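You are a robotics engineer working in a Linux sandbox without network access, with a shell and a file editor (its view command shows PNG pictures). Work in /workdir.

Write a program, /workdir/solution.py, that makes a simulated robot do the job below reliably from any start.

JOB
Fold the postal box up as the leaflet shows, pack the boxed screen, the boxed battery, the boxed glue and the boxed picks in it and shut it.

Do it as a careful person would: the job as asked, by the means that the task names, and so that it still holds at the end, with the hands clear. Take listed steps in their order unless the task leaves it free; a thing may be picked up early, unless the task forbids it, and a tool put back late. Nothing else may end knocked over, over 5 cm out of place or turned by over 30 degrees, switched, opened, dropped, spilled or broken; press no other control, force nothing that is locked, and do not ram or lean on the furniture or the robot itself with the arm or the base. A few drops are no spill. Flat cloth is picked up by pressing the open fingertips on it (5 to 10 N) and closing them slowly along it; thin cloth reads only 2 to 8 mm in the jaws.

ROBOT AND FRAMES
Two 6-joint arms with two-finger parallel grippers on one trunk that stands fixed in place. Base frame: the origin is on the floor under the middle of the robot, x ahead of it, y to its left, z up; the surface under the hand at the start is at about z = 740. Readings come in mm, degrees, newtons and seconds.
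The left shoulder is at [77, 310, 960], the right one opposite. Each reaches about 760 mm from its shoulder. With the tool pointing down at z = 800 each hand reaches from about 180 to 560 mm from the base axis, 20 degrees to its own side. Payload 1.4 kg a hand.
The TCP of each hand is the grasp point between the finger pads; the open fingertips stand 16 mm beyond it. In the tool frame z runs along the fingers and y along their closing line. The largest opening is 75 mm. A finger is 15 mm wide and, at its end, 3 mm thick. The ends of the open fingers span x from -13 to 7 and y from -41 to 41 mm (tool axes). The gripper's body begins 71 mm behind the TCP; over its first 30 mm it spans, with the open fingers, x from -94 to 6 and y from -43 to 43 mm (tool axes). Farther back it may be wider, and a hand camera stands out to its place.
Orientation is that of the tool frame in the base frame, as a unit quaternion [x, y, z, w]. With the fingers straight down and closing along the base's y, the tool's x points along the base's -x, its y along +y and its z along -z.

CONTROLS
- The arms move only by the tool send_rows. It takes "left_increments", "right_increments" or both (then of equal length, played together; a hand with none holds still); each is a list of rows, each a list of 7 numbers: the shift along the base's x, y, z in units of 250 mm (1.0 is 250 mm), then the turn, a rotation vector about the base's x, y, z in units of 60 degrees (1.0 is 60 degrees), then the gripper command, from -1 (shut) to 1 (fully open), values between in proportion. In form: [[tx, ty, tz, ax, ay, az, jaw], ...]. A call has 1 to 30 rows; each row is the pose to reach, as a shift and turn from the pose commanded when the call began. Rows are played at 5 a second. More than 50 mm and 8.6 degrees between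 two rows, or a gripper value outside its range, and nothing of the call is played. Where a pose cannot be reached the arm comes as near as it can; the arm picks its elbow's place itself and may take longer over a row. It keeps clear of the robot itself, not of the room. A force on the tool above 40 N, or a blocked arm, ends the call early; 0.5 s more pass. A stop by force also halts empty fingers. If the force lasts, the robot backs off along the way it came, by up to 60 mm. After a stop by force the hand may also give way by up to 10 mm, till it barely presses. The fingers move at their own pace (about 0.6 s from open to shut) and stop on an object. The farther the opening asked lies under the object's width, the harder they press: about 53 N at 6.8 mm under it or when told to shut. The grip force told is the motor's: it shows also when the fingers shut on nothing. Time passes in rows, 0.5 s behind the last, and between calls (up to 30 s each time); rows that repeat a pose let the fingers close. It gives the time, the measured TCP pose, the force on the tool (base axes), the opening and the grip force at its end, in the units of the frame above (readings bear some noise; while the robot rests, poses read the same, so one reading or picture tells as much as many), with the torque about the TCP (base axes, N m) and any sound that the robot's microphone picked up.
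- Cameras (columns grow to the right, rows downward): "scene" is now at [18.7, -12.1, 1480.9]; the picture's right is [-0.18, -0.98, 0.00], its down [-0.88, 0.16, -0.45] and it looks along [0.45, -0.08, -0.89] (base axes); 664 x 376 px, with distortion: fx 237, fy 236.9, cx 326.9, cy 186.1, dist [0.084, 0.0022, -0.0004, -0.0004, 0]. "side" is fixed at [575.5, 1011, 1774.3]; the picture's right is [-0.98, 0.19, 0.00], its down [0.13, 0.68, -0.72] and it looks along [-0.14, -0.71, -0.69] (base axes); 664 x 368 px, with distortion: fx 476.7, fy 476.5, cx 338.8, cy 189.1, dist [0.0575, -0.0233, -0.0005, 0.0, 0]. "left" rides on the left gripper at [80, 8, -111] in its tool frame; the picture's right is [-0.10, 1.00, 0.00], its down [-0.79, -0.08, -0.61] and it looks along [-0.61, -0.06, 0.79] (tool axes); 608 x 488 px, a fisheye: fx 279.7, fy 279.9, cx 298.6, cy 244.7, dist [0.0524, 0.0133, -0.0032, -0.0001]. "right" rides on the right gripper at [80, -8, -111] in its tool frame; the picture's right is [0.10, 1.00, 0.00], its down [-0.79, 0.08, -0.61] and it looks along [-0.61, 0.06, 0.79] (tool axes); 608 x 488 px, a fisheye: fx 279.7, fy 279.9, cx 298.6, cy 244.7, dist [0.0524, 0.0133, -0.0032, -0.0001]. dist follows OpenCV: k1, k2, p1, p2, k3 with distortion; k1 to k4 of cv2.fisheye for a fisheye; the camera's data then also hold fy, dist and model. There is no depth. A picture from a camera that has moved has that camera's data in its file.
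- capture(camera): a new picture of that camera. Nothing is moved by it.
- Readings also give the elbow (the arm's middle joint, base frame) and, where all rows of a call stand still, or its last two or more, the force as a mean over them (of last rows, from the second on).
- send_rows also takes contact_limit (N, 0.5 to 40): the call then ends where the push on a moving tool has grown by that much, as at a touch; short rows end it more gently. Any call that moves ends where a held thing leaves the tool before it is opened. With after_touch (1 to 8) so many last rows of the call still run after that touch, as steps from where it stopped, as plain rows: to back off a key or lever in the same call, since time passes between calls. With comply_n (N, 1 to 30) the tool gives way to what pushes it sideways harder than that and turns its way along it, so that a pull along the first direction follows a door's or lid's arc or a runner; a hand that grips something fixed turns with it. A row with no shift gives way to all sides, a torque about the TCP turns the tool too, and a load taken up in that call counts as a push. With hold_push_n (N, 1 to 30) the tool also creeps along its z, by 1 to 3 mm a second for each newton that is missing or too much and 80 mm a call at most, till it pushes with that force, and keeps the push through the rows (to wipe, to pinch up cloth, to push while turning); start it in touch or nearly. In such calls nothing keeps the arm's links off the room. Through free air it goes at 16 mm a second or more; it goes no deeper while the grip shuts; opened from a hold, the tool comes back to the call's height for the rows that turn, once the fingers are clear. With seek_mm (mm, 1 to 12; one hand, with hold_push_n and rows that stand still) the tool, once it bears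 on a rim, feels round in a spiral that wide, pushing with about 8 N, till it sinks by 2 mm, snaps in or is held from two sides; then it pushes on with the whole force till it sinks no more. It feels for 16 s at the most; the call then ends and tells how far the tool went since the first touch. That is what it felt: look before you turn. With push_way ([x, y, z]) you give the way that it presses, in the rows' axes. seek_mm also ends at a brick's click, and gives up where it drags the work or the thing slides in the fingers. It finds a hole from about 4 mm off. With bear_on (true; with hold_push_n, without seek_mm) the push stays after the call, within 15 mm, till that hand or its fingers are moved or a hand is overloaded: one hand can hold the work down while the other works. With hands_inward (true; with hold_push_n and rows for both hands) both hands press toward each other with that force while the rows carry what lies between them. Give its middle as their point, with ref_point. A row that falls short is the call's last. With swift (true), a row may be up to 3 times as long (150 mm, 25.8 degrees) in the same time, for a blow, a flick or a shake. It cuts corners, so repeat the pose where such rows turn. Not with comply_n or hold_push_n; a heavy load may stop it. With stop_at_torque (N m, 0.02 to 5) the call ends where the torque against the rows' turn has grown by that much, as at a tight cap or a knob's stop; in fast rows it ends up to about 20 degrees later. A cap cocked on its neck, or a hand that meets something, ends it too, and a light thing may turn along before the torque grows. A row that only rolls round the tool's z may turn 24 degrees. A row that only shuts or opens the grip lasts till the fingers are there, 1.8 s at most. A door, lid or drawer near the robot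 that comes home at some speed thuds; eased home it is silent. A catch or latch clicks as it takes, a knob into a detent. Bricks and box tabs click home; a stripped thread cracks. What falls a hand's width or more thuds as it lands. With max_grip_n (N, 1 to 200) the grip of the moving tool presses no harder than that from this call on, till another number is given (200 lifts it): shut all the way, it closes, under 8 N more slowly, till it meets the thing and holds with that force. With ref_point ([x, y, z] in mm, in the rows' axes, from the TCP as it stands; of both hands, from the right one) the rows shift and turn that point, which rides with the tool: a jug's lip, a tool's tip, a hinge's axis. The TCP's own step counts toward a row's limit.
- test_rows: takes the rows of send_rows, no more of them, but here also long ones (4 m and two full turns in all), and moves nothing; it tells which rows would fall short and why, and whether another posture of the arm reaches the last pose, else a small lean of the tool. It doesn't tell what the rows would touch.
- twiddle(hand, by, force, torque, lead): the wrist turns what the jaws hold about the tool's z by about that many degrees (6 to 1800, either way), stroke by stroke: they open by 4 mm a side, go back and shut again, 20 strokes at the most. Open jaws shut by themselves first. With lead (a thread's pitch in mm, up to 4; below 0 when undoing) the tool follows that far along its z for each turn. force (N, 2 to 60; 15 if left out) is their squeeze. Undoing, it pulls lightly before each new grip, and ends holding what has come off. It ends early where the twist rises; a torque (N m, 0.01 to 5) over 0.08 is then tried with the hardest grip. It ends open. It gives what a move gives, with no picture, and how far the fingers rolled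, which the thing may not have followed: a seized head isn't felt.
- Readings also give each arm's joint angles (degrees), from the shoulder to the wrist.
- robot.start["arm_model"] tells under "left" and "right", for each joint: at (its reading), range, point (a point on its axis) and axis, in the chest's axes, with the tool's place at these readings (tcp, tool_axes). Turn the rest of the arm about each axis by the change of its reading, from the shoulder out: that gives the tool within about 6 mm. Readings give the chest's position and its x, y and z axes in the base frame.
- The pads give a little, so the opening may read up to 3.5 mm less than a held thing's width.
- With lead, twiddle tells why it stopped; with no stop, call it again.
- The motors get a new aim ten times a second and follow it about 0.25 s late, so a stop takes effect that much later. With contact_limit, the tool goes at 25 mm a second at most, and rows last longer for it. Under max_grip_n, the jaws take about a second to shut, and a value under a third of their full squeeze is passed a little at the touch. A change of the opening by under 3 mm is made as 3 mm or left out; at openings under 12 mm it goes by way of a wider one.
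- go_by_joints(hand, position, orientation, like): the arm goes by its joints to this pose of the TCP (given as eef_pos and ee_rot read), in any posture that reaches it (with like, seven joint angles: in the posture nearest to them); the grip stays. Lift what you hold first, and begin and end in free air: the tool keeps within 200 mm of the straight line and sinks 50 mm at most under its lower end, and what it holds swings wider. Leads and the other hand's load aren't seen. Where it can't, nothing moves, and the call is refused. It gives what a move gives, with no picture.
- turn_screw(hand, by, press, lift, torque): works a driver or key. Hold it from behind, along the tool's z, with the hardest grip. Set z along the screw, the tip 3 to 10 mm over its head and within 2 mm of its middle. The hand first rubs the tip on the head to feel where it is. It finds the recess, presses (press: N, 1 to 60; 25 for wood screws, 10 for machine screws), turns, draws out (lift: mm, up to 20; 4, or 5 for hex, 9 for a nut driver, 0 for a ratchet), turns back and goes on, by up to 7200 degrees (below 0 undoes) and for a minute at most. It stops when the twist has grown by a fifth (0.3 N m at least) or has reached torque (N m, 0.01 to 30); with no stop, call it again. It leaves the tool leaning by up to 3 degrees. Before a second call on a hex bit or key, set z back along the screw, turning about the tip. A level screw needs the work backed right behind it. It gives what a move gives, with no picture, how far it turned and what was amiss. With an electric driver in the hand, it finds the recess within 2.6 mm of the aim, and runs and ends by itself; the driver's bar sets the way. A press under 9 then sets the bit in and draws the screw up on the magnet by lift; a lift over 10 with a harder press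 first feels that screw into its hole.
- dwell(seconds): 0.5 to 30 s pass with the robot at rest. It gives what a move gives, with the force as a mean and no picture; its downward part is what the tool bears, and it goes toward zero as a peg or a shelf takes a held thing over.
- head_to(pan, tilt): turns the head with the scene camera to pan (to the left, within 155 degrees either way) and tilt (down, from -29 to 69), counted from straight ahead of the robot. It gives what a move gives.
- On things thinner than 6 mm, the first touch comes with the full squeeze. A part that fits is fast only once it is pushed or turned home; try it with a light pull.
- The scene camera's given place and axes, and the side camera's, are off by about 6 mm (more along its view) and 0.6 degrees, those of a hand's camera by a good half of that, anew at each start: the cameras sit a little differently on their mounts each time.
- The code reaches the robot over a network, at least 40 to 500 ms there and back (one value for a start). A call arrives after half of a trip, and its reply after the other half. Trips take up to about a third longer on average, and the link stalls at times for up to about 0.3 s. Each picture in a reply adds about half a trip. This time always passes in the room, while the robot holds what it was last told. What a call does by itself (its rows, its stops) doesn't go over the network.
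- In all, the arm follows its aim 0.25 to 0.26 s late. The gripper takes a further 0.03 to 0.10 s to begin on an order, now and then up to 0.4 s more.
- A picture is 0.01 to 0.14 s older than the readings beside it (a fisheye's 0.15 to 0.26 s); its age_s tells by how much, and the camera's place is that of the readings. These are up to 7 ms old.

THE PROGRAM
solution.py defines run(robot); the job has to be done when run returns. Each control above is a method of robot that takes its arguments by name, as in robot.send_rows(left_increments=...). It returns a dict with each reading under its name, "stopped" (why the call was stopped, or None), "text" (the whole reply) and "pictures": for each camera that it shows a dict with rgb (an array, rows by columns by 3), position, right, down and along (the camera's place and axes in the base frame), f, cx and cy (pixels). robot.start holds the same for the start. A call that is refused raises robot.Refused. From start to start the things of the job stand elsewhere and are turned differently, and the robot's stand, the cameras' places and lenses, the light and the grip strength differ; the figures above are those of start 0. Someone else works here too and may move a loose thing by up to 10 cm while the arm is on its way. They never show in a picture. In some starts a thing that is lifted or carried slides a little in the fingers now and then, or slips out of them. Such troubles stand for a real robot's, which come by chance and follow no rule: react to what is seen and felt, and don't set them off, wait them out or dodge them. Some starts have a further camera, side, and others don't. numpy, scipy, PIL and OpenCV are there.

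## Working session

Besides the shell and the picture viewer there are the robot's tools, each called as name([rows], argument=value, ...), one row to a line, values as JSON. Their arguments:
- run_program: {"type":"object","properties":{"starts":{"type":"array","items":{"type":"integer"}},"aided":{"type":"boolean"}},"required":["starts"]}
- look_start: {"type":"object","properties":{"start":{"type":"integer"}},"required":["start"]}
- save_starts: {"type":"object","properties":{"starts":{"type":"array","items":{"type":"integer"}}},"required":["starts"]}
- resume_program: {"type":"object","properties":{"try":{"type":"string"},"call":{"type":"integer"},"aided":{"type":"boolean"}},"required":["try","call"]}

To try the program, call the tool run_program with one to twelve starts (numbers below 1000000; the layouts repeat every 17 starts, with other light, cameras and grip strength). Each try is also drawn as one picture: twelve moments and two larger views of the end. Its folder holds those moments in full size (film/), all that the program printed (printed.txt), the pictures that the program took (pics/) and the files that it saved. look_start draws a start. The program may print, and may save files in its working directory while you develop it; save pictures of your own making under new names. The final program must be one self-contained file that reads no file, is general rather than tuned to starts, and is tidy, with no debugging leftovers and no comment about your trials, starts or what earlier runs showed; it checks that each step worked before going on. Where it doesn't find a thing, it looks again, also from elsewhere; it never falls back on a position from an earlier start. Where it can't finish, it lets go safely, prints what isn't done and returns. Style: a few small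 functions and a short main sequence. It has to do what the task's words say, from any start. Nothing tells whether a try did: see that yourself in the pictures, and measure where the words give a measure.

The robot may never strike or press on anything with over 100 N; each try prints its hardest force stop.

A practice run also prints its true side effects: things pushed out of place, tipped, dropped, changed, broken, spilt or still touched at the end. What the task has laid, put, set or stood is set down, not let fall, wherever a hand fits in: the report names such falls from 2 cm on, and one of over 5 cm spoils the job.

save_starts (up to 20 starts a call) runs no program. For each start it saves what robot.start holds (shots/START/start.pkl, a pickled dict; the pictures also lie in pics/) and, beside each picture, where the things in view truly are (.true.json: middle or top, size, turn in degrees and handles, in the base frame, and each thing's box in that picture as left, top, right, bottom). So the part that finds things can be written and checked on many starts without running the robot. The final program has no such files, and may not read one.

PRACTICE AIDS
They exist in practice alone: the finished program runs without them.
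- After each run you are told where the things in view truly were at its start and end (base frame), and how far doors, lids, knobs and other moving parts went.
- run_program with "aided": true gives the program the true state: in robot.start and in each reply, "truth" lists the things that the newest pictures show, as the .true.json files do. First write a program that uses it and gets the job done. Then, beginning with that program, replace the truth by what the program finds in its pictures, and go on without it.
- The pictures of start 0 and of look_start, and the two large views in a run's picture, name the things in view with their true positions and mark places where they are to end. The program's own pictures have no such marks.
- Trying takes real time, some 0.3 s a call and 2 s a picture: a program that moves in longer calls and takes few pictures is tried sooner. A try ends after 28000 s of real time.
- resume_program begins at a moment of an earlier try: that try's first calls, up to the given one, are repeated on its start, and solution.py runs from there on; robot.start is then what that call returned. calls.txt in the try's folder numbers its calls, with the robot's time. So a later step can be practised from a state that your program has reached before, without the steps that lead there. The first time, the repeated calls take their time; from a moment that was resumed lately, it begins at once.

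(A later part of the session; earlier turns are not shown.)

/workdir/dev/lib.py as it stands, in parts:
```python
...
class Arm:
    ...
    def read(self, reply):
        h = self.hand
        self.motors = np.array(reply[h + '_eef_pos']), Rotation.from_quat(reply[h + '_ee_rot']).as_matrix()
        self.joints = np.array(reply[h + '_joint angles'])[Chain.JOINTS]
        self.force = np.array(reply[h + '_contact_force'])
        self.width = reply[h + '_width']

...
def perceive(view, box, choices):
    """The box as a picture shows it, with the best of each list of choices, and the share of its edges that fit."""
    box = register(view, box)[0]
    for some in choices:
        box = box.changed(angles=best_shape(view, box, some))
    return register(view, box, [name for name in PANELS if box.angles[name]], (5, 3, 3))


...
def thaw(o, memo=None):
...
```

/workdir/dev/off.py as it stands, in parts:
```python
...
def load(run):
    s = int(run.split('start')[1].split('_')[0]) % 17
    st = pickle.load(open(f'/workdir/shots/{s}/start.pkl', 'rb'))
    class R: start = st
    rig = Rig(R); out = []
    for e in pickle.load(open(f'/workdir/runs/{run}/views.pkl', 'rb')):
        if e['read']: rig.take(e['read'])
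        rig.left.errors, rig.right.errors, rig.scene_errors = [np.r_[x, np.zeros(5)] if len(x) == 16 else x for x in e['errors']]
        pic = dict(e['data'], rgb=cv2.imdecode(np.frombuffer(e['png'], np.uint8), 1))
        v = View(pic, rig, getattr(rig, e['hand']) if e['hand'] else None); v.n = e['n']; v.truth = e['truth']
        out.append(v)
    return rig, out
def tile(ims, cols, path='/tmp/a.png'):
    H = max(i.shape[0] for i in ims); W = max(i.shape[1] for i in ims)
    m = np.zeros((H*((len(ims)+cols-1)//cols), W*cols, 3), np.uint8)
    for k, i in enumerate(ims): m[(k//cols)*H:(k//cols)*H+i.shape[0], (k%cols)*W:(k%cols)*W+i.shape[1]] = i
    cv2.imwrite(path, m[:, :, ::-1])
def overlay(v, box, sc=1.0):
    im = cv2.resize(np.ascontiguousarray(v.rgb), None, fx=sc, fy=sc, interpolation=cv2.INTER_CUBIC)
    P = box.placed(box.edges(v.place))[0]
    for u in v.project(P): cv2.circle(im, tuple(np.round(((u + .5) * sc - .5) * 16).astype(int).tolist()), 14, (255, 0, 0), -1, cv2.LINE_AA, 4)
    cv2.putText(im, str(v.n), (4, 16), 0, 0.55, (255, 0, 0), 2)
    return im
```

run_program(starts=[0,5,9,12,16,10], aided=true)

```text
start 0: the program ran to its end; ended at 1110 s after 485 calls; force stops 0; side effects: none; picture: runs/057_start0/film.png
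truly, at the start (base frame, mm): postal box middle [357.0, -19.0, 741.0], turned 159.0 degrees; boxed screen middle [412.0, 383.0, 749.0], turned 175.0 degrees; postal box inside top [356.0, -21.0, 743.0], turned 159.0 degrees; boxed battery middle [551.0, 289.0, 749.0], turned 83.0 degrees; boxed glue middle [295.0, -407.0, 750.0], turned -146.0 degrees; boxed picks middle [566.0, -443.0, 748.0], turned -77.0 degrees; postal box back wall middle [320.0, -118.0, 741.0], turned to -0.0 degrees (shut 90.0, open 0.0); postal box lid middle [284.0, -212.0, 741.0], turned to -0.0 degrees (shut 90.0, open 0.0); postal box right lid wing middle [175.0, -175.0, 741.0], turned to 0.0 degrees (shut 90.0, open 0.0); postal box right back ear middle [203.0, -74.0, 741.0], turned to 0.0 degrees (shut 90.0, open 0.0); postal box left lid wing middle [391.0, -256.0, 741.0], turned to 0.0 degrees (shut 90.0, open 0.0); postal box left back ear middle [437.0, -162.0, 741.0], turned to 0.0 degrees (shut 90.0, open 0.0); postal box lid flap middle [250.0, -302.0, 741.0], turned to 0.0 degrees (shut 90.0, open 0.0); postal box right side middle [239.0, 25.0, 741.0], turned to 0.0 degrees (shut 90.0, open 0.0); postal box left side middle [475.0, -64.0, 741.0], turned to 0.0 degrees (shut 90.0, open 0.0); postal box front wall middle [394.0, 80.0, 741.0], turned to -0.0 degrees (shut 90.0, open 0.0)
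truly, at the end (base frame, mm): postal box middle [400.0, 30.0, 742.0], turned 177.0 degrees; boxed screen middle [368.0, 372.0, 749.0], turned 90.0 degrees; postal box inside top [400.0, 29.0, 743.0], turned 177.0 degrees; boxed battery middle [551.0, 289.0, 749.0], turned 83.0 degrees; boxed glue middle [295.0, -407.0, 750.0], turned -146.0 degrees; boxed picks middle [566.0, -443.0, 748.0], turned -77.0 degrees; postal box lid flap middle [386.0, -272.0, 742.0], turned to 0.0 degrees (shut 90.0, open 0.0); postal box left front ear middle [477.0, 109.0, 766.0], turned to 81.7 degrees (shut 90.0, open 0.0); postal box lid middle [391.0, -176.0, 741.0], turned to 0.0 degrees (shut 90.0, open 0.0); postal box front wall middle [405.0, 136.0, 741.0], turned to 0.0 degrees (shut 90.0, open 0.0); postal box left side middle [502.0, 26.0, 766.0], turned to 89.4 degrees (shut 90.0, open 0.0); postal box wall top middle [407.0, 163.0, 741.0], turned to -0.0 degrees (shut 90.0, open 0.0); postal box right side middle [298.0, 35.0, 766.0], turned to 88.2 degrees (shut 90.0, open 0.0); postal box right lid wing middle [275.0, -173.0, 742.0], turned to 0.1 degrees (shut 90.0, open 0.0); postal box left lid wing middle [506.0, -184.0, 742.0], turned to 0.1 degrees (shut 90.0, open 0.0); postal box right front ear middle [284.0, 137.0, 765.0], turned to -39.3 degrees (shut 90.0, open 0.0)
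truly, parts that move: postal box back wall turns from 90 (shut) to 0 (open) degrees: -0 at the start, -0 to -0 on the way, -0 at the end; postal box lid turns from 90 (shut) to 0 (open) degrees: -0 at the start, -0 to -0 on the way, 0 at the end; postal box right lid wing turns from 90 (shut) to 0 (open) degrees: 0 at the start, 0 to 0.1 on the way, 0.1 at the end; postal box right back ear turns from 90 (shut) to 0 (open) degrees: 0 at the start, -78.9 to 0 on the way, -39.4 at the end; postal box left lid wing turns from 90 (shut) to 0 (open) degrees: 0 at the start, 0 to 0.1 on the way, 0.1 at the end; postal box left back ear turns from 90 (shut) to 0 (open) degrees: 0 at the start, -78.9 to 0 on the way, -39.9 at the end; postal box lid flap turns from 90 (shut) to 0 (open) degrees: 0 at the start, 0 to 0 on the way, 0 at the end; postal box right side turns from 90 (shut) to 0 (open) degrees: 0 at the start, 0 to 161.7 on the way, 88.2 at the end

start 5: the program ran to its end; ended at 639 s after 297 calls; force stops 4, the hardest at 48 N; side effects: none; picture: runs/057_start5/film.png
truly, at the start (base frame, mm): postal box middle [404.0, 89.0, 741.0], turned 147.0 degrees; boxed screen middle [415.0, 417.0, 749.0], turned -104.0 degrees; postal box inside top [403.0, 87.0, 743.0], turned 147.0 degrees; boxed battery middle [586.0, 399.0, 749.0], turned -174.0 degrees; boxed glue middle [600.0, -415.0, 750.0], turned 67.0 degrees; boxed picks middle [363.0, -335.0, 748.0], turned -120.0 degrees; postal box lid middle [293.0, -85.0, 741.0], turned to -0.0 degrees (shut 90.0, open 0.0); postal box right side middle [298.0, 156.0, 741.0], turned to 0.0 degrees (shut 90.0, open 0.0); postal box left lid wing middle [388.0, -150.0, 741.0],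 turned to 0.0 degrees (shut 90.0, open 0.0); postal box lid flap middle [241.0, -166.0, 741.0], turned to 0.0 degrees (shut 90.0, open 0.0); postal box right back ear middle [241.0, 68.0, 741.0], turned to 0.0 degrees (shut 90.0, open 0.0); postal box back wall middle [347.0, 0.0, 741.0], turned to -0.0 degrees (shut 90.0, open 0.0); postal box right front ear middle [356.0, 247.0, 741.0], turned to -0.0 degrees (shut 90.0, open 0.0); postal box left back ear middle [453.0, -68.0, 741.0], turned to 0.0 degrees (shut 90.0, open 0.0); postal box right lid wing middle [194.0, -25.0, 741.0], turned to 0.0 degrees (shut 90.0, open 0.0); postal box front wall middle [461.0, 178.0, 741.0], turned to -0.0 degrees (shut 90.0, open 0.0)
truly, at the end (base frame, mm): postal box middle [398.0, 37.0, 742.0], turned 178.0 degrees; boxed screen middle [415.0, 417.0, 749.0], turned -104.0 degrees; postal box inside top [398.0, 35.0, 743.0], turned 178.0 degrees; boxed battery middle [586.0, 399.0, 749.0], turned -174.0 degrees; boxed glue middle [600.0, -415.0, 750.0], turned 67.0 degrees; boxed picks middle [336.0, -430.0, 748.0], turned -89.0 degrees; postal box lid flap middle [388.0, -265.0, 742.0], turned to 0.0 degrees (shut 90.0, open 0.0); postal box lid middle [392.0, -169.0, 741.0], turned to 0.0 degrees (shut 90.0, open 0.0); postal box front wall middle [402.0, 143.0, 742.0], turned to 0.0 degrees (shut 90.0, open 0.0); postal box left lid wing middle [507.0, -176.0, 742.0], turned to 0.0 degrees (shut 90.0, open 0.0); postal box wall top middle [403.0, 170.0, 742.0], turned to -0.0 degrees (shut 90.0, open 0.0); postal box right lid wing middle [276.0, -169.0, 742.0], turned to 0.1 degrees (shut 90.0, open 0.0); postal box inner wall middle [404.0, 197.0, 742.0], turned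 to -0.0 degrees (shut 90.0, open 0.0); postal box left side middle [524.0, 33.0, 742.0], turned to 0.1 degrees (shut 90.0, open 0.0); postal box right side middle [273.0, 41.0, 742.0], turned to 0.0 degrees (shut 90.0, open 0.0); postal box left front ear middle [527.0, 140.0, 742.0], turned to 1.0 degrees (shut 90.0, open 0.0)
truly, parts that move: postal box lid turns from 90 (shut) to 0 (open) degrees: -0 at the start, -0 to -0 on the way, 0 at the end; postal box right side turns from 90 (shut) to 0 (open) degrees: 0 at the start, 0 to 0 on the way, 0 at the end; postal box left lid wing turns from 90 (shut) to 0 (open) degrees: 0 at the start, 0 to 0 on the way, 0 at the end; postal box lid flap turns from 90 (shut) to 0 (open) degrees: 0 at the start, 0 to 0 on the way, 0 at the end; postal box right back ear turns from 90 (shut) to 0 (open) degrees: 0 at the start, 0 to 0 on the way, 0 at the end; postal box back wall turns from 90 (shut) to 0 (open) degrees: -0 at the start, -0 to -0 on the way, -0 at the end; postal box right front ear turns from 90 (shut) to 0 (open) degrees: -0 at the start, -0 to -0 on the way, 0 at the end; postal box left back ear turns from 90 (shut) to 0 (open) degrees: 0 at the start, 0 to 0.1 on the way, 0.1 at the end

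start 9: the program ran to its end; ended at 447 s after 173 calls; force stops 0; side effects: kit box is still touched; picture: runs/057_start9/film.png
truly, at the start (base frame, mm): postal box middle [461.0, 23.0, 741.0], turned -1.0 degrees; boxed screen middle [655.0, 452.0, 749.0], turned -89.0 degrees; postal box inside top [461.0, 24.0, 743.0], turned -1.0 degrees; boxed battery middle [692.0, 341.0, 749.0], turned 148.0 degrees; boxed glue middle [408.0, -342.0, 750.0], turned -176.0 degrees; boxed picks middle [537.0, -264.0, 748.0], turned 23.0 degrees; postal box left front ear middle [335.0, -84.0, 741.0], turned to -0.0 degrees (shut 90.0, open 0.0); postal box left side middle [335.0, 24.0, 741.0], turned to 0.0 degrees (shut 90.0, open 0.0); postal box front wall middle [460.0, -83.0, 741.0], turned to -0.0 degrees (shut 90.0, open 0.0); postal box wall top middle [460.0, -111.0, 741.0], turned to -0.0 degrees (shut 90.0, open 0.0); postal box inner wall middle [460.0, -137.0, 741.0], turned to -0.0 degrees (shut 90.0, open 0.0); postal box lid flap middle [464.0, 325.0, 741.0], turned to 0.0 degrees (shut 90.0, open 0.0); postal box left back ear middle [337.0, 129.0, 741.0], turned to 0.0 degrees (shut 90.0, open 0.0); postal box left lid wing middle [348.0, 233.0, 741.0], turned to 0.0 degrees (shut 90.0, open 0.0); postal box back wall middle [462.0, 128.0, 741.0], turned to -0.0 degrees (shut 90.0, open 0.0); postal box lid middle [463.0, 229.0, 741.0], turned to 0.0 degrees (shut 90.0, open 0.0)
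truly, at the end (base frame, mm): postal box middle [397.0, -35.0, 741.0], turned 0.0 degrees; boxed screen middle [655.0, 452.0, 749.0], turned -89.0 degrees; postal box inside top [397.0, -33.0, 743.0], turned 0.0 degrees; boxed battery middle [692.0, 341.0, 749.0], turned 148.0 degrees; boxed glue middle [353.0, -358.0, 750.0], turned -90.0 degrees; boxed picks middle [329.0, -432.0, 748.0], turned -89.0 degrees; postal box front wall middle [397.0, -141.0, 742.0], turned to 0.0 degrees (shut 90.0, open 0.0); postal box wall top middle [397.0, -168.0, 742.0], turned to -0.0 degrees (shut 90.0, open 0.0); postal box inner wall middle [396.0, -195.0, 742.0], turned to -0.0 degrees (shut 90.0, open 0.0); postal box right front ear middle [470.0, -117.0, 766.0], turned to 82.4 degrees (shut 90.0, open 0.0); postal box left front ear middle [276.0, -135.0, 765.0], turned to -39.1 degrees (shut 90.0, open 0.0); postal box left side middle [295.0, -34.0, 766.0], turned to 87.7 degrees (shut 90.0, open 0.0); postal box right side middle [499.0, -36.0, 766.0], turned to 88.7 degrees (shut 90.0, open 0.0); postal box lid flap middle [399.0, 267.0, 742.0], turned to 0.1 degrees (shut 90.0, open 0.0); postal box lid middle [399.0, 171.0, 742.0], turned to -0.1 degrees (shut 90.0, open 0.0); postal box back wall middle [398.0, 71.0, 742.0], turned to 0.0 degrees (shut 90.0, open 0.0)
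truly, parts that move: postal box left front ear turns from 90 (shut) to 0 (open) degrees: -0 at the start, -78.9 to -0 on the way, -39.1 at the end; postal box left side turns from 90 (shut) to 0 (open) degrees: 0 at the start, -0.1 to 161.6 on the way, 87.7 at the end; postal box front wall turns from 90 (shut) to 0 (open) degrees: -0 at the start, -0 to -0 on the way, 0 at the end; postal box wall top turns from 90 (shut) to 0 (open) degrees: -0 at the start, -0 to -0 on the way, -0 at the end; postal box inner wall turns from 90 (shut) to 0 (open) degrees: -0 at the start, -0 to -0 on the way, -0 at the end; postal box lid flap turns from 90 (shut) to 0 (open) degrees: 0 at the start, 0 to 0.1 on the way, 0.1 at the end; postal box left back ear turns from 90 (shut) to 0 (open) degrees: 0 at the start, -78.9 to 0 on the way, -39.1 at the end; postal box left lid wing turns from 90 (shut) to 0 (open) degrees: 0 at the start, 0 to 0.1 on the way, 0.1 at the end

start 12: the program ran to its end; ended at 643 s after 239 calls; force stops 0; side effects: none; picture: runs/057_start12/film.png
truly, at the start (base frame, mm): postal box middle [336.0, -44.0, 741.0], turned 9.0 degrees; boxed screen middle [345.0, 428.0, 749.0], turned -141.0 degrees; postal box inside top [335.0, -42.0, 743.0], turned 9.0 degrees; boxed battery middle [476.0, 326.0, 749.0], turned -171.0 degrees; boxed glue middle [322.0, -499.0, 750.0], turned -29.0 degrees; boxed picks middle [293.0, -303.0, 748.0], turned -59.0 degrees; postal box inner wall middle [361.0, -202.0, 741.0], turned to -0.0 degrees (shut 90.0, open 0.0); postal box wall top middle [357.0, -175.0, 741.0], turned to -0.0 degrees (shut 90.0, open 0.0); postal box front wall middle [353.0, -148.0, 741.0], turned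 to -0.0 degrees (shut 90.0, open 0.0); postal box left front ear middle [229.0, -170.0, 741.0], turned to -0.0 degrees (shut 90.0, open 0.0); postal box right front ear middle [477.0, -130.0, 741.0], turned to -0.0 degrees (shut 90.0, open 0.0); postal box left side middle [211.0, -64.0, 741.0], turned to 0.0 degrees (shut 90.0, open 0.0); postal box right side middle [460.0, -24.0, 741.0], turned to 0.0 degrees (shut 90.0, open 0.0); postal box lid flap middle [287.0, 254.0, 741.0], turned to 0.0 degrees (shut 90.0, open 0.0); postal box back wall middle [319.0, 61.0, 741.0], turned to -0.0 degrees (shut 90.0, open 0.0); postal box left back ear middle [195.0, 40.0, 741.0], turned to 0.0 degrees (shut 90.0, open 0.0)
truly, at the end (base frame, mm): postal box middle [391.0, -42.0, 742.0], turned 2.0 degrees; boxed screen middle [361.0, 432.0, 749.0], turned -91.0 degrees; postal box inside top [391.0, -41.0, 743.0], turned 2.0 degrees; boxed battery middle [485.0, 433.0, 749.0], turned 90.0 degrees; boxed glue middle [322.0, -499.0, 750.0], turned -29.0 degrees; boxed picks middle [323.0, -360.0, 748.0], turned -90.0 degrees; postal box lid flap middle [381.0, 260.0, 742.0], turned to 0.1 degrees (shut 90.0, open 0.0); postal box right front ear middle [466.0, -121.0, 765.0], turned to 84.3 degrees (shut 90.0, open 0.0); postal box lid middle [384.0, 164.0, 741.0], turned to 0.0 degrees (shut 90.0, open 0.0); postal box front wall middle [395.0, -148.0, 742.0], turned to 0.0 degrees (shut 90.0, open 0.0); postal box right side middle [493.0, -39.0, 766.0], turned to 90.3 degrees (shut 90.0, open 0.0); postal box wall top middle [396.0, -175.0, 742.0], turned to -0.0 degrees (shut 90.0, open 0.0); postal box left side middle [289.0, -46.0, 766.0], turned to 88.8 degrees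 (shut 90.0, open 0.0); postal box left lid wing middle [269.0, 163.0, 742.0], turned to 0.0 degrees (shut 90.0, open 0.0); postal box left front ear middle [274.0, -147.0, 765.0], turned to -39.5 degrees (shut 90.0, open 0.0); postal box inner wall middle [397.0, -202.0, 742.0], turned to -0.0 degrees (shut 90.0, open 0.0)
truly, parts that move: postal box inner wall turns from 90 (shut) to 0 (open) degrees: -0 at the start, -0 to -0 on the way, -0 at the end; postal box wall top turns from 90 (shut) to 0 (open) degrees: -0 at the start, -0 to -0 on the way, -0 at the end; postal box front wall turns from 90 (shut) to 0 (open) degrees: -0 at the start, -0 to -0 on the way, 0 at the end; postal box left front ear turns from 90 (shut) to 0 (open) degrees: -0 at the start, -78.9 to -0 on the way, -39.5 at the end; postal box right front ear turns from 90 (shut) to 0 (open) degrees: -0 at the start, -78.9 to 154.9 on the way, 84.3 at the end; postal box left side turns from 90 (shut) to 0 (open) degrees: 0 at the start, 0 to 161.8 on the way, 88.8 at the end; postal box right side turns from 90 (shut) to 0 (open) degrees: 0 at the start, 0 to 161.4 on the way, 90.3 at the end; postal box lid flap turns from 90 (shut) to 0 (open) degrees: 0 at the start, 0 to 0.1 on the way, 0.1 at the end

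start 16: the program ran to its end; ended at 1026 s after 467 calls; force stops 0; side effects: none; picture: runs/057_start16/film.png
truly, at the start (base frame, mm): postal box middle [445.0, -3.0, 741.0], turned -20.0 degrees; boxed screen middle [515.0, 375.0, 749.0], turned 102.0 degrees; postal box inside top [446.0, -2.0, 743.0], turned -20.0 degrees; boxed battery middle [722.0, 469.0, 749.0], turned -60.0 degrees; boxed glue middle [470.0, -289.0, 750.0], turned 41.0 degrees; boxed picks middle [595.0, -281.0, 748.0], turned 111.0 degrees; postal box left front ear middle [291.0, -62.0, 741.0], turned to -0.0 degrees (shut 90.0, open 0.0); postal box front wall middle [410.0, -103.0, 741.0], turned to -0.0 degrees (shut 90.0, open 0.0); postal box wall top middle [400.0, -129.0, 741.0], turned to -0.0 degrees (shut 90.0, open 0.0); postal box inner wall middle [391.0, -154.0, 741.0], turned to -0.0 degrees (shut 90.0, open 0.0); postal box left side middle [327.0, 39.0, 741.0], turned to 0.0 degrees (shut 90.0, open 0.0); postal box left back ear middle [363.0, 138.0, 741.0], turned to 0.0 degrees (shut 90.0, open 0.0); postal box right front ear middle [527.0, -147.0, 741.0], turned to -0.0 degrees (shut 90.0, open 0.0); postal box left lid wing middle [408.0, 233.0, 741.0], turned to 0.0 degrees (shut 90.0, open 0.0); postal box back wall middle [481.0, 96.0, 741.0], turned to -0.0 degrees (shut 90.0, open 0.0); postal box right side middle [564.0, -46.0, 741.0], turned to 0.0 degrees (shut 90.0, open 0.0)
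truly, at the end (base frame, mm): postal box middle [390.0, -38.0, 742.0], turned -2.0 degrees; boxed screen middle [349.0, 438.0, 749.0], turned 91.0 degrees; postal box inside top [390.0, -37.0, 743.0], turned -2.0 degrees; boxed battery middle [722.0, 469.0, 749.0], turned -60.0 degrees; boxed glue middle [349.0, -359.0, 750.0], turned 90.0 degrees; boxed picks middle [595.0, -281.0, 748.0], turned 111.0 degrees; postal box lid flap middle [400.0, 264.0, 742.0], turned to 0.1 degrees (shut 90.0, open 0.0); postal box lid middle [397.0, 168.0, 742.0], turned to -0.0 degrees (shut 90.0, open 0.0); postal box right side middle [496.0, -42.0, 765.0], turned to 81.0 degrees (shut 90.0, open 0.0); postal box front wall middle [387.0, -144.0, 742.0], turned to 0.0 degrees (shut 90.0, open 0.0); postal box wall top middle [386.0, -171.0, 742.0], turned to -0.0 degrees (shut 90.0, open 0.0); postal box right front ear middle [502.0, -148.0, 764.0], turned to -19.8 degrees (shut 90.0, open 0.0); postal box right lid wing middle [512.0, 167.0, 742.0], turned to 0.1 degrees (shut 90.0, open 0.0); postal box left lid wing middle [282.0, 175.0, 742.0], turned to 0.1 degrees (shut 90.0, open 0.0); postal box inner wall middle [385.0, -198.0, 742.0], turned to -0.0 degrees (shut 90.0, open 0.0); postal box left side middle [265.0, -34.0, 742.0], turned to 0.0 degrees (shut 90.0, open 0.0)
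truly, parts that move: postal box left front ear turns from 90 (shut) to 0 (open) degrees: -0 at the start, -0 to -0 on the way, -0 at the end; postal box front wall turns from 90 (shut) to 0 (open) degrees: -0 at the start, -0 to -0 on the way, 0 at the end; postal box wall top turns from 90 (shut) to 0 (open) degrees: -0 at the start, -0 to -0 on the way, -0 at the end; postal box inner wall turns from 90 (shut) to 0 (open) degrees: -0 at the start, -0 to -0 on the way, -0 at the end; postal box left side turns from 90 (shut) to 0 (open) degrees: 0 at the start, 0 to 0 on the way, 0 at the end; postal box left back ear turns from 90 (shut) to 0 (open) degrees: 0 at the start, 0 to 0 on the way, 0 at the end; postal box right front ear turns from 90 (shut) to 0 (open) degrees: -0 at the start, -31.7 to -0 on the way, -19.8 at the end; postal box left lid wing turns from 90 (shut) to 0 (open) degrees: 0 at the start, 0 to 0.1 on the way, 0.1 at the end

start 10: the program ran to its end; ended at 1061 s after 521 calls; force stops 0; side effects: none; picture: runs/057_start10/film.png
truly, at the start (base frame, mm): postal box middle [482.0, 70.0, 741.0], turned 164.0 degrees; boxed screen middle [529.0, 331.0, 749.0], turned 86.0 degrees; postal box inside top [481.0, 69.0, 743.0], turned 164.0 degrees; boxed battery middle [707.0, 414.0, 749.0], turned 81.0 degrees; boxed glue middle [364.0, -331.0, 750.0], turned -26.0 degrees; boxed picks middle [590.0, -307.0, 748.0], turned -106.0 degrees; postal box right lid wing middle [314.0, -100.0, 741.0], turned to 0.0 degrees (shut 90.0, open 0.0); postal box lid middle [426.0, -128.0, 741.0], turned to 0.0 degrees (shut 90.0, open 0.0); postal box lid flap middle [401.0, -221.0, 741.0], turned to 0.0 degrees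 (shut 90.0, open 0.0); postal box right back ear middle [333.0, 3.0, 741.0], turned to 0.0 degrees (shut 90.0, open 0.0); postal box back wall middle [453.0, -32.0, 741.0], turned to -0.0 degrees (shut 90.0, open 0.0); postal box left lid wing middle [537.0, -162.0, 741.0], turned to 0.0 degrees (shut 90.0, open 0.0); postal box right side middle [361.0, 104.0, 741.0], turned to 0.0 degrees (shut 90.0, open 0.0); postal box left back ear middle [574.0, -65.0, 741.0], turned to 0.0 degrees (shut 90.0, open 0.0); postal box left side middle [603.0, 37.0, 741.0], turned to 0.0 degrees (shut 90.0, open 0.0); postal box right front ear middle [390.0, 208.0, 741.0], turned to -0.0 degrees (shut 90.0, open 0.0)
truly, at the end (base frame, mm): postal box middle [407.0, 32.0, 742.0], turned 178.0 degrees; boxed screen middle [366.0, 376.0, 749.0], turned 90.0 degrees; postal box inside top [407.0, 30.0, 743.0], turned 178.0 degrees; boxed battery middle [707.0, 414.0, 749.0], turned 81.0 degrees; boxed glue middle [349.0, -417.0, 750.0], turned -90.0 degrees; boxed picks middle [331.0, -494.0, 748.0], turned -90.0 degrees; postal box lid flap middle [398.0, -270.0, 742.0], turned to 0.0 degrees (shut 90.0, open 0.0); postal box right lid wing middle [285.0, -173.0, 742.0], turned to 0.1 degrees (shut 90.0, open 0.0); postal box inner wall middle [413.0, 192.0, 742.0], turned to -0.0 degrees (shut 90.0, open 0.0); postal box lid middle [401.0, -174.0, 741.0], turned to 0.0 degrees (shut 90.0, open 0.0); postal box right front ear middle [285.0, 144.0, 742.0], turned to -0.0 degrees (shut 90.0, open 0.0); postal box wall top middle [412.0, 165.0, 742.0], turned to -0.0 degrees (shut 90.0, open 0.0); postal box front wall middle [411.0, 138.0, 742.0], turned to 0.0 degrees (shut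 90.0, open 0.0)
truly, parts that move: postal box right lid wing turns from 90 (shut) to 0 (open) degrees: 0 at the start, 0 to 0.1 on the way, 0.1 at the end; postal box lid turns from 90 (shut) to 0 (open) degrees: 0 at the start, 0 to 0 on the way, 0 at the end; postal box lid flap turns from 90 (shut) to 0 (open) degrees: 0 at the start, 0 to 0 on the way, 0 at the end; postal box right back ear turns from 90 (shut) to 0 (open) degrees: 0 at the start, 0 to 0 on the way, 0 at the end; postal box back wall turns from 90 (shut) to 0 (open) degrees: -0 at the start, -0 to -0 on the way, -0 at the end; postal box left lid wing turns from 90 (shut) to 0 (open) degrees: 0 at the start, 0 to 0.1 on the way, 0.1 at the end; postal box right side turns from 90 (shut) to 0 (open) degrees: 0 at the start, 0 to 0 on the way, 0 at the end; postal box left back ear turns from 90 (shut) to 0 (open) degrees: 0 at the start, -27.3 to 0 on the way, -10.9 at the end
```

```bash
cd /workdir/dev; cat /tmp/dry12.txt | cut -c1-200 | head; for s in 9 5; do ./lg 057_start$s | grep -v 'close\|scan\|grip\|put\|TIGHT' | cut -c1-190 | head -48; done
```

```text
      1 1 fold the near wing plat (0, 'pinch_up:975')
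2 1 ('FAIL', 'turn the back ears in', '', ['turn_ears:1057', 'turn_ear:1036'])
3 1 ('FAIL', 'turn the back ears in', '', ['turn_ears:1057', 'turn_ear:1036'])
      4 1 fold the near wing plat (0, 'pinch_up:975')
5 1 ('FAIL', 'turn the back ears in', '', ['turn_ears:1057', 'turn_ear:1036'])
      5 1 fold the near side plat (0, 'pinch_up:975')
6 1 ('FAIL', 'turn the back ears in', '', ['turn_ears:1057', 'turn_ear:1036'])
      6 1 pack the boxed battery joint (1, 'park:898')
      10 1 fold the near wing plat (0, 'pinch_up:978')
11 1 ('FAIL', 'turn the back ears in', '', ['turn_ears:1057', 'turn_ear:1036'])
057_start9
search 0.9560579 [464.  14.   0.]
moved [-0.  -0.1 -0. ]
[38] == 0 fold the far side
[40] look r [464.   15.2] -1.2 q0.98 | 461,23,741 -1 t0 | FS 0/0 FFE 0/-0 FBE 0/0
centre from [464.   15.2  -1.2] off [-64.  -50.2   1.2]
[71] slide right way [-73.1 -59.2] lag [0.4 1.2 2.2] F [ 5.4 -0.3 11.8] left way [-78.  -59.2] lag [-8.5 -3.6  1.5] F [ 6.   8.1 17.5]
[72] slide right way [-73.1 -59.2] lag [3.6 3.4 2.1] F [ 4.3  0.  13.9] left way [-78.  -59.2] lag [-3.8 -1.2  1.2] F [ 6.6  6.4 14.6]
[73] slide right way [-73.1 -59.2] lag [4.7 4.3 1.9] F [ 3.9 -1.  12.8] left way [-78.  -59.2] lag [-0.4 -0.1  1.1] F [ 7.4  4.2 13. ]
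[77] look r [394.3 -38.4] -1.4 q0.94 | 393,-32,742 -1 t0 | 
[79] look r [395.4 -37.6] -1.2 q0.97 | 393,-32,742 -1 t0 | FS 0/0 FFE 0 FBE 0
[91] look r [399.2 -37.7] -0.8 q1.01 | 396,-33,742 0 t0 | FS 19/22 FFE 0/0 FBE 0
[103] look r [398.4 -39.9] -1.0 q0.98 | 396,-33,742 0 t0 | FS 79/79 FFE -14/-13 FBE -13
[114] look r [398.3 -40.2] -1.0 q0.89 | 396,-34,742 0 t0 | FS 89/90 FFE -41/-40 FBE -40
[114] == 1 fold the near side
[116] look r [399.1 -40.1] -1.1 q0.89 | 396,-34,742 0 t0 | NS 0/0 NFE 0 NBE 0
[128] look r [399.4 -38.7] -0.9 q0.86 | 397,-33,742 0 t0 | NS 16/20 NFE 0 NBE 0
[140] look r [399.4 -40. ] -0.8 q0.86 | 397,-34,742 0 t0 | NS 77/78 NFE -24/-23 NBE -23
[151] look r [399.7 -40.9] -0.8 q0.84 | 397,-34,742 0 t0 | NS 87/88 NFE -40/-39 NBE -42
[151] == 2 turn the front ears in
[153] look r [399.  -38.9] -1.0 q0.87 | 397,-34,742 0 t0 | NFE 96 FFE -40/-40
[167] look r [397.9 -39.8] -1.0 q0.91 | 397,-35,742 0 t0 | NFE 96 FFE 82/82
[167] == 3 turn the back ears in
[170] look l [397.7 -40.3] -0.9 q0.90 | 397,-35,742 0 t0 | NBE -40/-39 FBE -40/-40
  File "solution.py", line 1682, in main
    perform(job, *step)
  File "solution.py", line 1504, in perform
    attempt()
  File "solution.py", line 1057, in turn_ears
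    self.turn_ear(arm, side, ear)
  File "solution.py", line 1036, in turn_ear
    turned = next(a for a in np.arange(start, 120) if arm.margin(*self.box.pose(*step(first, 0, a)[:2])) > 3)
StopIteration
057_start5
search 0.92627454 [401.1  87.4 148. ]
moved [ 0.  -0.1  0. ]
[38] == 0 fold the far side
[40] look l [410.6  81.6] -34.0 q0.95 | 404,89,741 147 t0 | FS 0/0 FFE 0/-0 FBE 0/0
centre from [410.6  81.6 146. ] off [-10.6 -46.6  34. ]
[60] slide left way [-35.3 -89.2] lag [-1.6  0.3 -0.1] F [2.9 3.1 9.5] right way [110.4 -60.9] lag [9.6 7.7 1.2] F [-7.  -0.3  9.7]
[61] slide left way [-35.3 -89.2] lag [-1.4  0.8 -0.1] F [2.3 3.5 8.7] right way [110.4 -60.9] lag [6.7 6.7 1.1] F [-5.4 -2.6  9.8]
[62] slide left way [-35.3 -89.2] lag [-1.4  1.8 -0.2] F [2.  3.1 9.8] right way [110.4 -60.9] lag [1.6 4.3 0.7] F [-6.6 -3.  11.6]
[66] look l [406.8  29.6] -5.0 q0.95 | 401,36,742 176 t0 | 
centre from [406.8  29.6 175. ] off [-6.8  5.4  5. ]
[71] slide left way [-10.    0.4] lag [-5.4 -2.5  1.7] F [ 7.5  4.2 14.6] right way [10.  1.] lag [ 8.5  4.6 -0.1] F [-6.  -3.2 10.6]
[72] slide left way [-10.    0.4] lag [-4.5 -2.4  2.1] F [ 7.6  4.7 16.9] right way [10.  1.] lag [ 3.2  3.6 -0.8] F [-5.3 -3.   8.5]
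[73] slide left way [-10.    0.4] lag [-4.  -2.5  2.2] F [ 7.6  5.9 15.6] right way [10.  1.] lag [ 0.2  1.8 -0.6] F [-6.4 -2.3  8.8]
[77] look l [406.1  29.3] -4.9 q0.95 | 400,36,742 176 t0 | 
centre from [406.1  29.3 175.1] off [-6.1  5.7  4.9]
[82] slide left way [-9.2  0.6] lag [-3.6 -1.6  1.8] F [ 6.9  3.8 15.4] right way [10.7  1.3] lag [ 7.8  3.7 -0. ] F [-5.9 -2.5 11.4]
[83] slide left way [-9.2  0.6] lag [-2.9 -1.3  2. ] F [ 5.9  3.8 14.4] right way [10.7  1.3] lag [ 6.6  3.8 -0.3] F [-6.6 -2.8  9.9]
[84] slide left way [-9.2  0.6] lag [-1.3 -1.   1.2] F [ 5.9  2.9 12.9] right way [10.7  1.3] lag [-6.6  0.8 -0.6] F [-6.4 -2.1  8.8]
[88] look l [405.4  31.2] -3.7 q0.95 | 399,37,742 177 t0 | 
centre from [405.4  31.2 176.3] off [-5.4  3.8  3.7]
[93] slide left way [-7.8 -0. ] lag [-2.6 -1.8  2.1] F [ 6.8  4.9 16.8] right way [6.9 0.4] lag [ 4.9  2.4 -0.1] F [-5.9 -2.  11.3]
[94] slide left way [-7.8 -0. ] lag [-2.4 -1.7  1.8] F [ 6.6  3.2 15.2] right way [6.9 0.4] lag [ 4.4  2.6 -0.2] F [-7.3 -2.1 10.2]
[95] slide left way [-7.8 -0. ] lag [-2.9 -1.3  1.4] F [ 5.2  4.4 16.8] right way [6.9 0.4] lag [ 4.4  2.5 -0.1] F [-7.3 -2.4 10. ]
[99] look l [405.1  31.1] -3.6 q0.95 | 399,37,742 177 t0 | 
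centre from [405.1  31.1 176.4] off [-5.1  3.9  3.6]
[104] slide left way [-7.5  0.1] lag [-1.3 -3.6  1.9] F [ 6.3  4.4 17.2] right way [7.2 0.5] lag [ 6.8  3.2 -0.1] F [-5.4 -1.8 10.9]
[105] slide left way [-7.5  0.1] lag [-1.  -3.3  1.7] F [ 6.   5.5 17.7] right way [7.2 0.5] lag [ 5.6  3.3 -0.4] F [-6.5 -1.4  8.7]
[106] slide left way [-7.5  0.1] lag [-2.4 -2.   1. ] F [ 6.3  8.2 19. ] right way [7.2 0.5] lag [ 1.9  2.  -0.6] F [-5.8 -1.4  9.3]
[110] look l [405.1  31.5] -3.6 q0.95 | 399,37,742 177 t0 | 
centre from [405.1  31.5 176.4] off [-5.1  3.5  3.6]
[115] slide left way [-7.5 -0.2] lag [-2.3 -1.9  0.9] F [ 5.8  3.5 14. ] right way [6.9 0.2] lag [ 6.4  1.5 -0.3] F [-7.  -1.2  8.2]
[116] slide left way [-7.5 -0.2] lag [-0.8 -2.4  1.5] F [ 6.1  5.1 15.9] right way [6.9 0.2] lag [ 3.6  1.3 -0.8] F [-4.7 -1.   6.1]
[117] slide left way [-7.5 -0.2] lag [-1.9 -1.   1.1] F [ 6.1  6.  17.2] right way [6.9 0.2] lag [ 0.1  0.3 -0.7] F [-3.9 -1.8  8.2]
[121] look l [404.9  31.1] -3.5 q0.95 | 399,37,742 177 t0 | 
centre from [404.9  31.1 176.5] off [-4.9  3.9  3.5]
[126] slide left way [-7.1  0.4] lag [-2.6 -1.1  1.3] F [ 6.1  3.6 15.2] right way [7.  0.8] lag [ 4.1  4.  -0.2] F [-6.3 -1.4  7.4]
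[127] slide left way [-7.1  0.4] lag [-2.4 -0.9  1.2] F [ 6.8  3.6 15.4] right way [7.  0.8] lag [ 3.3  3.1 -0.5] F [-5.7 -1.9  7.9]
[128] slide left way [-7.1  0.4] lag [-0.9 -1.6  1.8] F [ 6.5  3.4 14.3] right way [7.  0.8] lag [ 2.6  2.6 -0.5] F [-4.8 -3.8 11.2]
[132] look l [405.   31.1] -3.5 q0.96 | 399,37,742 178 t0 | 
centre from [405.   31.1 176.5] off [-5.   3.9  3.5]
[137] slide left way [-7.3  0.3] lag [-2.4 -1.3  1.4] F [ 5.7  3.9 15.1] right way [6.8 0.7] lag [ 6.4  2.6 -0.4] F [-5.2 -1.8  8.3]
[138] slide left way [-7.3  0.3] lag [-1.3 -1.6  1.8] F [ 5.4  4.5 15.6] right way [6.8 0.7] lag [ 4.2  2.7 -0.6] F [-4.6 -1.6  7.7]
[139] slide left way [-7.3  0.3] lag [-2.2 -0.6  1.1] F [ 6.2  4.7 17.3] right way [6.8 0.7] lag [-4.6  1.5 -1.1] F [-5.  -0.9  6. ]
[143] look l [404.9  31.4] -3.1 q0.94 | 399,38,742 178 t0 | 
HALT the postal box cannot be slid within reach ['centre:1447']
[149] look S [404.4  30.7] -3.1 q1.01 | 399,38,742 178 t0 | 
[151] look l [404.7  30.4] -3.4 q1.02 | 399,38,742 178 t0 | FS 0/0 FFE 0/0 FBE 0/0
```

```bash
cd /workdir/dev && for s in 5 0 12 16 10; do ./lg 057_start$s | grep -v 'close\|scan\|grip\|put\|TIGHT\|slide\|centre from\|search\|moved\|^  ' | grep -v '| $' | cut -c1-150 | awk 'NR<=22' ; ./lg 057_start$s | tail -1; done
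```

```text
057_start5
[38] == 0 fold the far side
[40] look l [410.6  81.6] -34.0 q0.95 | 404,89,741 147 t0 | FS 0/0 FFE 0/-0 FBE 0/0
HALT the postal box cannot be slid within reach ['centre:1447']
[151] look l [404.7  30.4] -3.4 q1.02 | 399,38,742 178 t0 | FS 0/0 FFE 0/0 FBE 0/0
[185] look l [403.6  29.5] -3.3 q1.02 | 399,38,742 178 t0 | FS 0/0 FFE 0 FBE 0
HALT stopped in row 6 (left hand): the force on the tool passed its limit at 43 N (the readings are from after the stop); the commanded pose is now th
[200] look l [403.7  30.5] -3.2 q1.02 | 398,37,742 178 t0 | FS 0/-0 FFE 0/1 FBE 0/0
[213] look l [403.   29.3] -3.3 q1.01 | 398,37,742 178 t0 | FS 0/-0 FFE 0 FBE 0
HALT stopped in row 4 (left hand): the force on the tool passed its limit at 46 N (the readings are from after the stop); the commanded pose is now th
[228] look l [404.6  29.7] -3.1 q1.03 | 398,37,742 178 t0 | FS 0/0 FFE 0/1 FBE 0/0
[241] look l [403.   29.1] -3.2 q0.99 | 398,37,742 178 t0 | FS 0/0 FFE 0 FBE 0
HALT stopped in row 3 (left hand): the force on the tool passed its limit at 48 N (the readings are from after the stop); the commanded pose is now th
[256] look l [402.5  30.4] -3.1 q0.99 | 397,37,742 178 t0 | FS 0/0 FFE 0/1 FBE 0/0
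[269] look l [402.3  29. ] -3.1 q0.99 | 397,37,742 178 t0 | FS 0/0 FFE 0 FBE 0
HALT stopped in row 4 (left hand): the force on the tool passed its limit at 45 N (the readings are from after the stop); the commanded pose is now th
[284] look l [405.5  29. ] -3.2 q1.03 | 399,37,742 178 t0 | FS 0/0 FFE 0/1 FBE 0/0
[297] look l [403.2  28.7] -3.4 q1.02 | 398,37,742 178 t0 | FS 0/0 FFE 0/1 FBE 0
<run_path>.Halt: stopped in row 4 (left hand): the force on the tool passed its limit at 45 N (the readings are from after the stop); the commanded po
<run_path>.Halt: stopped in row 4 (left hand): the force on the tool passed its limit at 45 N (the readings are from after the stop); the commanded pose is now the measured one
057_start0
[38] == 0 fold the far side
[40] look l [356.2 -14.9] -20.5 q0.94 | 357,-19,741 159 t0 | FS 0/0 FFE 0/-0 FBE 0/0
HALT the postal box cannot be slid within reach ['centre:1447']
[147] look l [402.9  30.3] -4.9 q0.97 | 404,26,742 175 t0 | FS 0/0 FFE 0/0 FBE 0/0
HALT the postal box cannot be slid within reach ['centre:1447']
[239] look l [402.3  32.1] -3.6 q0.97 | 404,27,742 176 t0 | FS 0/0 FFE 0/0 FBE 0/0
[283] look l [401.7  29.3] -3.4 q0.98 | 403,27,742 177 t0 | FS 0/0 FFE 0 FBE 0
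[295] look l [405.9  30.7] -3.5 q0.98 | 407,27,742 176 t0 | FS 16/20 FFE 0/0 FBE 0
[307] look l [404.9  31.5] -3.5 q0.95 | 406,27,742 176 t0 | FS 79/80 FFE -17/-17 FBE -17
[359] look l [403.9  30.2] -3.1 q0.94 | 405,27,742 177 t0 | FS 79/80 FFE -17/-17 FBE -17
[370] look l [404.1  31.5] -3.0 q0.93 | 405,27,742 177 t0 | FS 90/90 FFE -41/-40 FBE -40
[370] == 1 fold the near side
[372] look l [405.   31.1] -3.0 q0.93 | 405,27,742 177 t0 | NS 0/0 NFE 0 NBE 0
[384] look l [398.4  33.6] -2.3 q0.94 | 400,28,742 177 t0 | NS 16/19 NFE 0 NBE 0
[396] look l [398.9  32.5] -2.5 q0.85 | 400,28,742 177 t0 | NS 81/81 NFE -31/-29 NBE -30
[407] look l [398.7  32.1] -2.6 q0.87 | 400,29,742 177 t0 | NS 88/88 NFE -41/-39 NBE -40
[407] == 2 turn the front ears in
[409] look l [399.7  32. ] -2.2 q0.99 | 400,29,742 177 t0 | NFE 7/-39 FFE -40/-40
[429] look l [398.5  32.2] -2.3 q0.99 | 400,29,742 177 t0 | NFE 8 FFE 82/82
[443] look l [398.4  31.9] -2.4 q0.97 | 400,29,742 177 t0 | NFE 7 FFE 82/82
[457] look l [398.5  32.2] -2.3 q0.97 | 400,29,742 177 t0 | NFE 7/-39 FFE 82/82
<run_path>.Halt: it does not come out right
057_start12
[38] == 0 fold the far side
[40] look r [342.4 -43.6] 9.5 q0.98 | 336,-44,741 9 t0 | FS 0/0 FFE 0/-0 FBE 0/0
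[88] look r [401.2 -32.9] 2.7 q1.00 | 395,-34,742 2 t0 | FS 0/0 FFE 0 FBE 0
[100] look r [404.4 -34.2] 2.8 q1.01 | 397,-34,742 3 t0 | FS 16/18 FFE 0/0 FBE 0
[112] look r [404.3 -34.8] 2.6 q0.97 | 396,-35,742 2 t0 | FS 80/80 FFE -16/-15 FBE -15
[124] look r [404. -35.] 2.6 q0.96 | 396,-35,742 2 t0 | FS 90/91 FFE -41/-40 FBE -40
[124] == 1 fold the near side
[126] look r [403.8 -34.7] 2.7 q0.97 | 396,-35,742 2 t0 | NS 0/0 NFE 0 NBE 0
[138] look r [399.9 -37. ] 1.8 q0.95 | 392,-37,742 2 t0 | NS 17/18 NFE 0 NBE 0
[150] look r [399.  -36.4] 2.3 q0.86 | 392,-37,742 2 t0 | NS 81/81 NFE -33/-32 NBE -32
[161] look r [399.  -36.6] 2.3 q0.86 | 392,-37,742 2 t0 | NS 88/89 NFE -40/-40 NBE -41
[161] == 2 turn the front ears in
[163] look r [399.4 -37.2] 2.1 q0.95 | 392,-37,742 2 t0 | NFE 7/-40 FFE -42/-40
[183] look r [398.7 -38.1] 2.2 q0.97 | 392,-39,742 2 t0 | NFE 6 FFE 84/84
[197] look r [398.6 -39. ] 2.2 q0.95 | 392,-39,742 2 t0 | NFE 7 FFE 84/84
[211] look r [398.2 -39.8] 2.2 q0.94 | 391,-40,742 2 t0 | NFE 7 FFE 84/84
[225] look r [398.7 -40.3] 2.2 q0.98 | 391,-41,742 2 t0 | NFE 7 FFE 84/84
[239] look r [397.9 -41.7] 2.2 q0.96 | 391,-42,742 2 t0 | NFE 6/-40 FFE 84/84
<run_path>.Halt: it does not come out right
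<run_path>.Halt: it does not come out right
057_start16
[38] == 0 fold the far side
[40] look r [453.2  -8.2] -20.8 q0.99 | 445,-3,741 -20 t0 | FS 0/0 FFE 0/-0 FBE 0/0
HALT the postal box cannot be slid within reach ['centre:1447']
[163] look r [389.8 -43.1] -6.1 q0.98 | 382,-39,742 -5 t0 | FS 0/0 FFE 0/0 FBE 0/0
HALT the postal box cannot be slid within reach ['centre:1447']
[256] look r [393.2 -41.6] -4.0 q1.01 | 386,-37,742 -3 t0 | FS 0/0 FFE 0/0 FBE 0/0
HALT the postal box cannot be slid within reach ['centre:1447']
[348] look r [394.2 -40.7] -3.2 q0.97 | 387,-37,742 -2 t0 | FS 0/0 FFE 0/0 FBE 0/0
HALT the postal box cannot be slid within reach ['centre:1447']
[443] look r [395.1 -40.4] -2.9 q0.99 | 388,-36,742 -2 t0 | FS 0/0 FFE 0/0 FBE 0/0
[455] look r [400.  -42.3] -2.6 q1.01 | 391,-38,742 -2 t0 | FS 17/15 FFE 0/0 FBE 0/0
[467] look r [398.7 -42.6] -2.7 q0.95 | 390,-38,742 -2 t0 | FS 81/81 FFE -21/-20 FBE -20
<run_path>.Halt: the postal box cannot be slid within reach
<run_path>.Halt: the postal box cannot be slid within reach
057_start10
[38] == 0 fold the far side
[40] look l [481.1  69.8] -15.7 q0.98 | 482,70,741 164 t0 | FS 0/0 FFE 0/-0 FBE 0/0
HALT the postal box cannot be slid within reach ['centre:1447']
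[174] look l [408.9  31.6] -4.1 q0.99 | 410,31,742 176 t0 | FS 0/0 FFE 0/0 FBE 0/0
HALT the postal box cannot be slid within reach ['centre:1447']
[269] look l [407.4  32. ] -3.5 q0.98 | 408,31,742 177 t0 | FS 0/0 FFE 0/0 FBE 0/0
[325] look l [405.4  31.9] -3.0 q0.98 | 407,32,742 177 t0 | FS 0/0 FFE 0 FBE 0
[337] look l [408.1  33.1] -3.2 q1.11 | 410,32,742 177 t0 | FS 17/19 FFE 0/0 FBE 0
HALT the left hand cannot reach [529.  61. 752.] ['fold:1023', 'push_over:997', 'travel:881', 'travel:276']
[349] look l [406.4  30.3] -2.9 q0.98 | 407,29,742 177 t0 | FS 19/19 FFE 0/0 FBE 0/0
[372] look l [404.9  30.3] -2.6 q0.99 | 406,31,742 178 t0 | FS 20/19 FFE 0/0 FBE 0
[384] look l [409.5  32.2] -2.7 q1.00 | 410,31,742 177 t0 | FS 21/28 FFE 0/0 FBE 0
HALT the left hand cannot reach [529.  61. 755.] ['fold:1023', 'push_over:997', 'travel:881', 'travel:276']
[396] look l [407.   27.8] -2.8 q0.98 | 408,28,741 177 t0 | FS 26/28 FFE 0/0 FBE 0/0
[408] look l [404.1  30.2] -2.2 q0.98 | 406,30,742 178 t0 | FS 28/28 FFE 0/0 FBE 0
[420] look l [409.4  31.1] -2.5 q1.00 | 410,30,742 178 t0 | FS 28/33 FFE 0/0 FBE 0
[432] look l [408.5  31.7] -2.5 q0.95 | 410,31,742 178 t0 | FS 79/79 FFE -12/-11 FBE -12
HALT the postal box cannot be slid within reach ['centre:1447']
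<run_path>.Halt: the postal box cannot be slid within reach
<run_path>.Halt: the postal box cannot be slid within reach
```

```bash
cd /workdir/dev && python3 - <<'E'
import re
s = open('off.py').read()
s = s.replace("v.n = e['n']; v.truth = e['truth']", "v.n = e['n']; v.truth = e['truth']; v.prior = thaw(e.get('prior')); v.choices = e.get('choices'); v.white = e.get('white')")
open('off.py', 'w').write(s)
E
cat > t1.py <<'E'
from off import *
ims = []
for run, n in (('057_start9', 153), ('057_start0', 409), ('057_start0', 407), ('057_start9', 170)):
    rig, V = load(run); v = next(v for v in V if v.n == n)
    box, share = perceive(v, v.prior, v.choices)
    ims.append(overlay(v, box))
tile(ims, 2)
E
python3 t1.py; grep -n -B3 -A3 'passed' /workdir/runs/057_start5/calls.txt | head -20 | cut -c1-250
```

```text
(no output)
```

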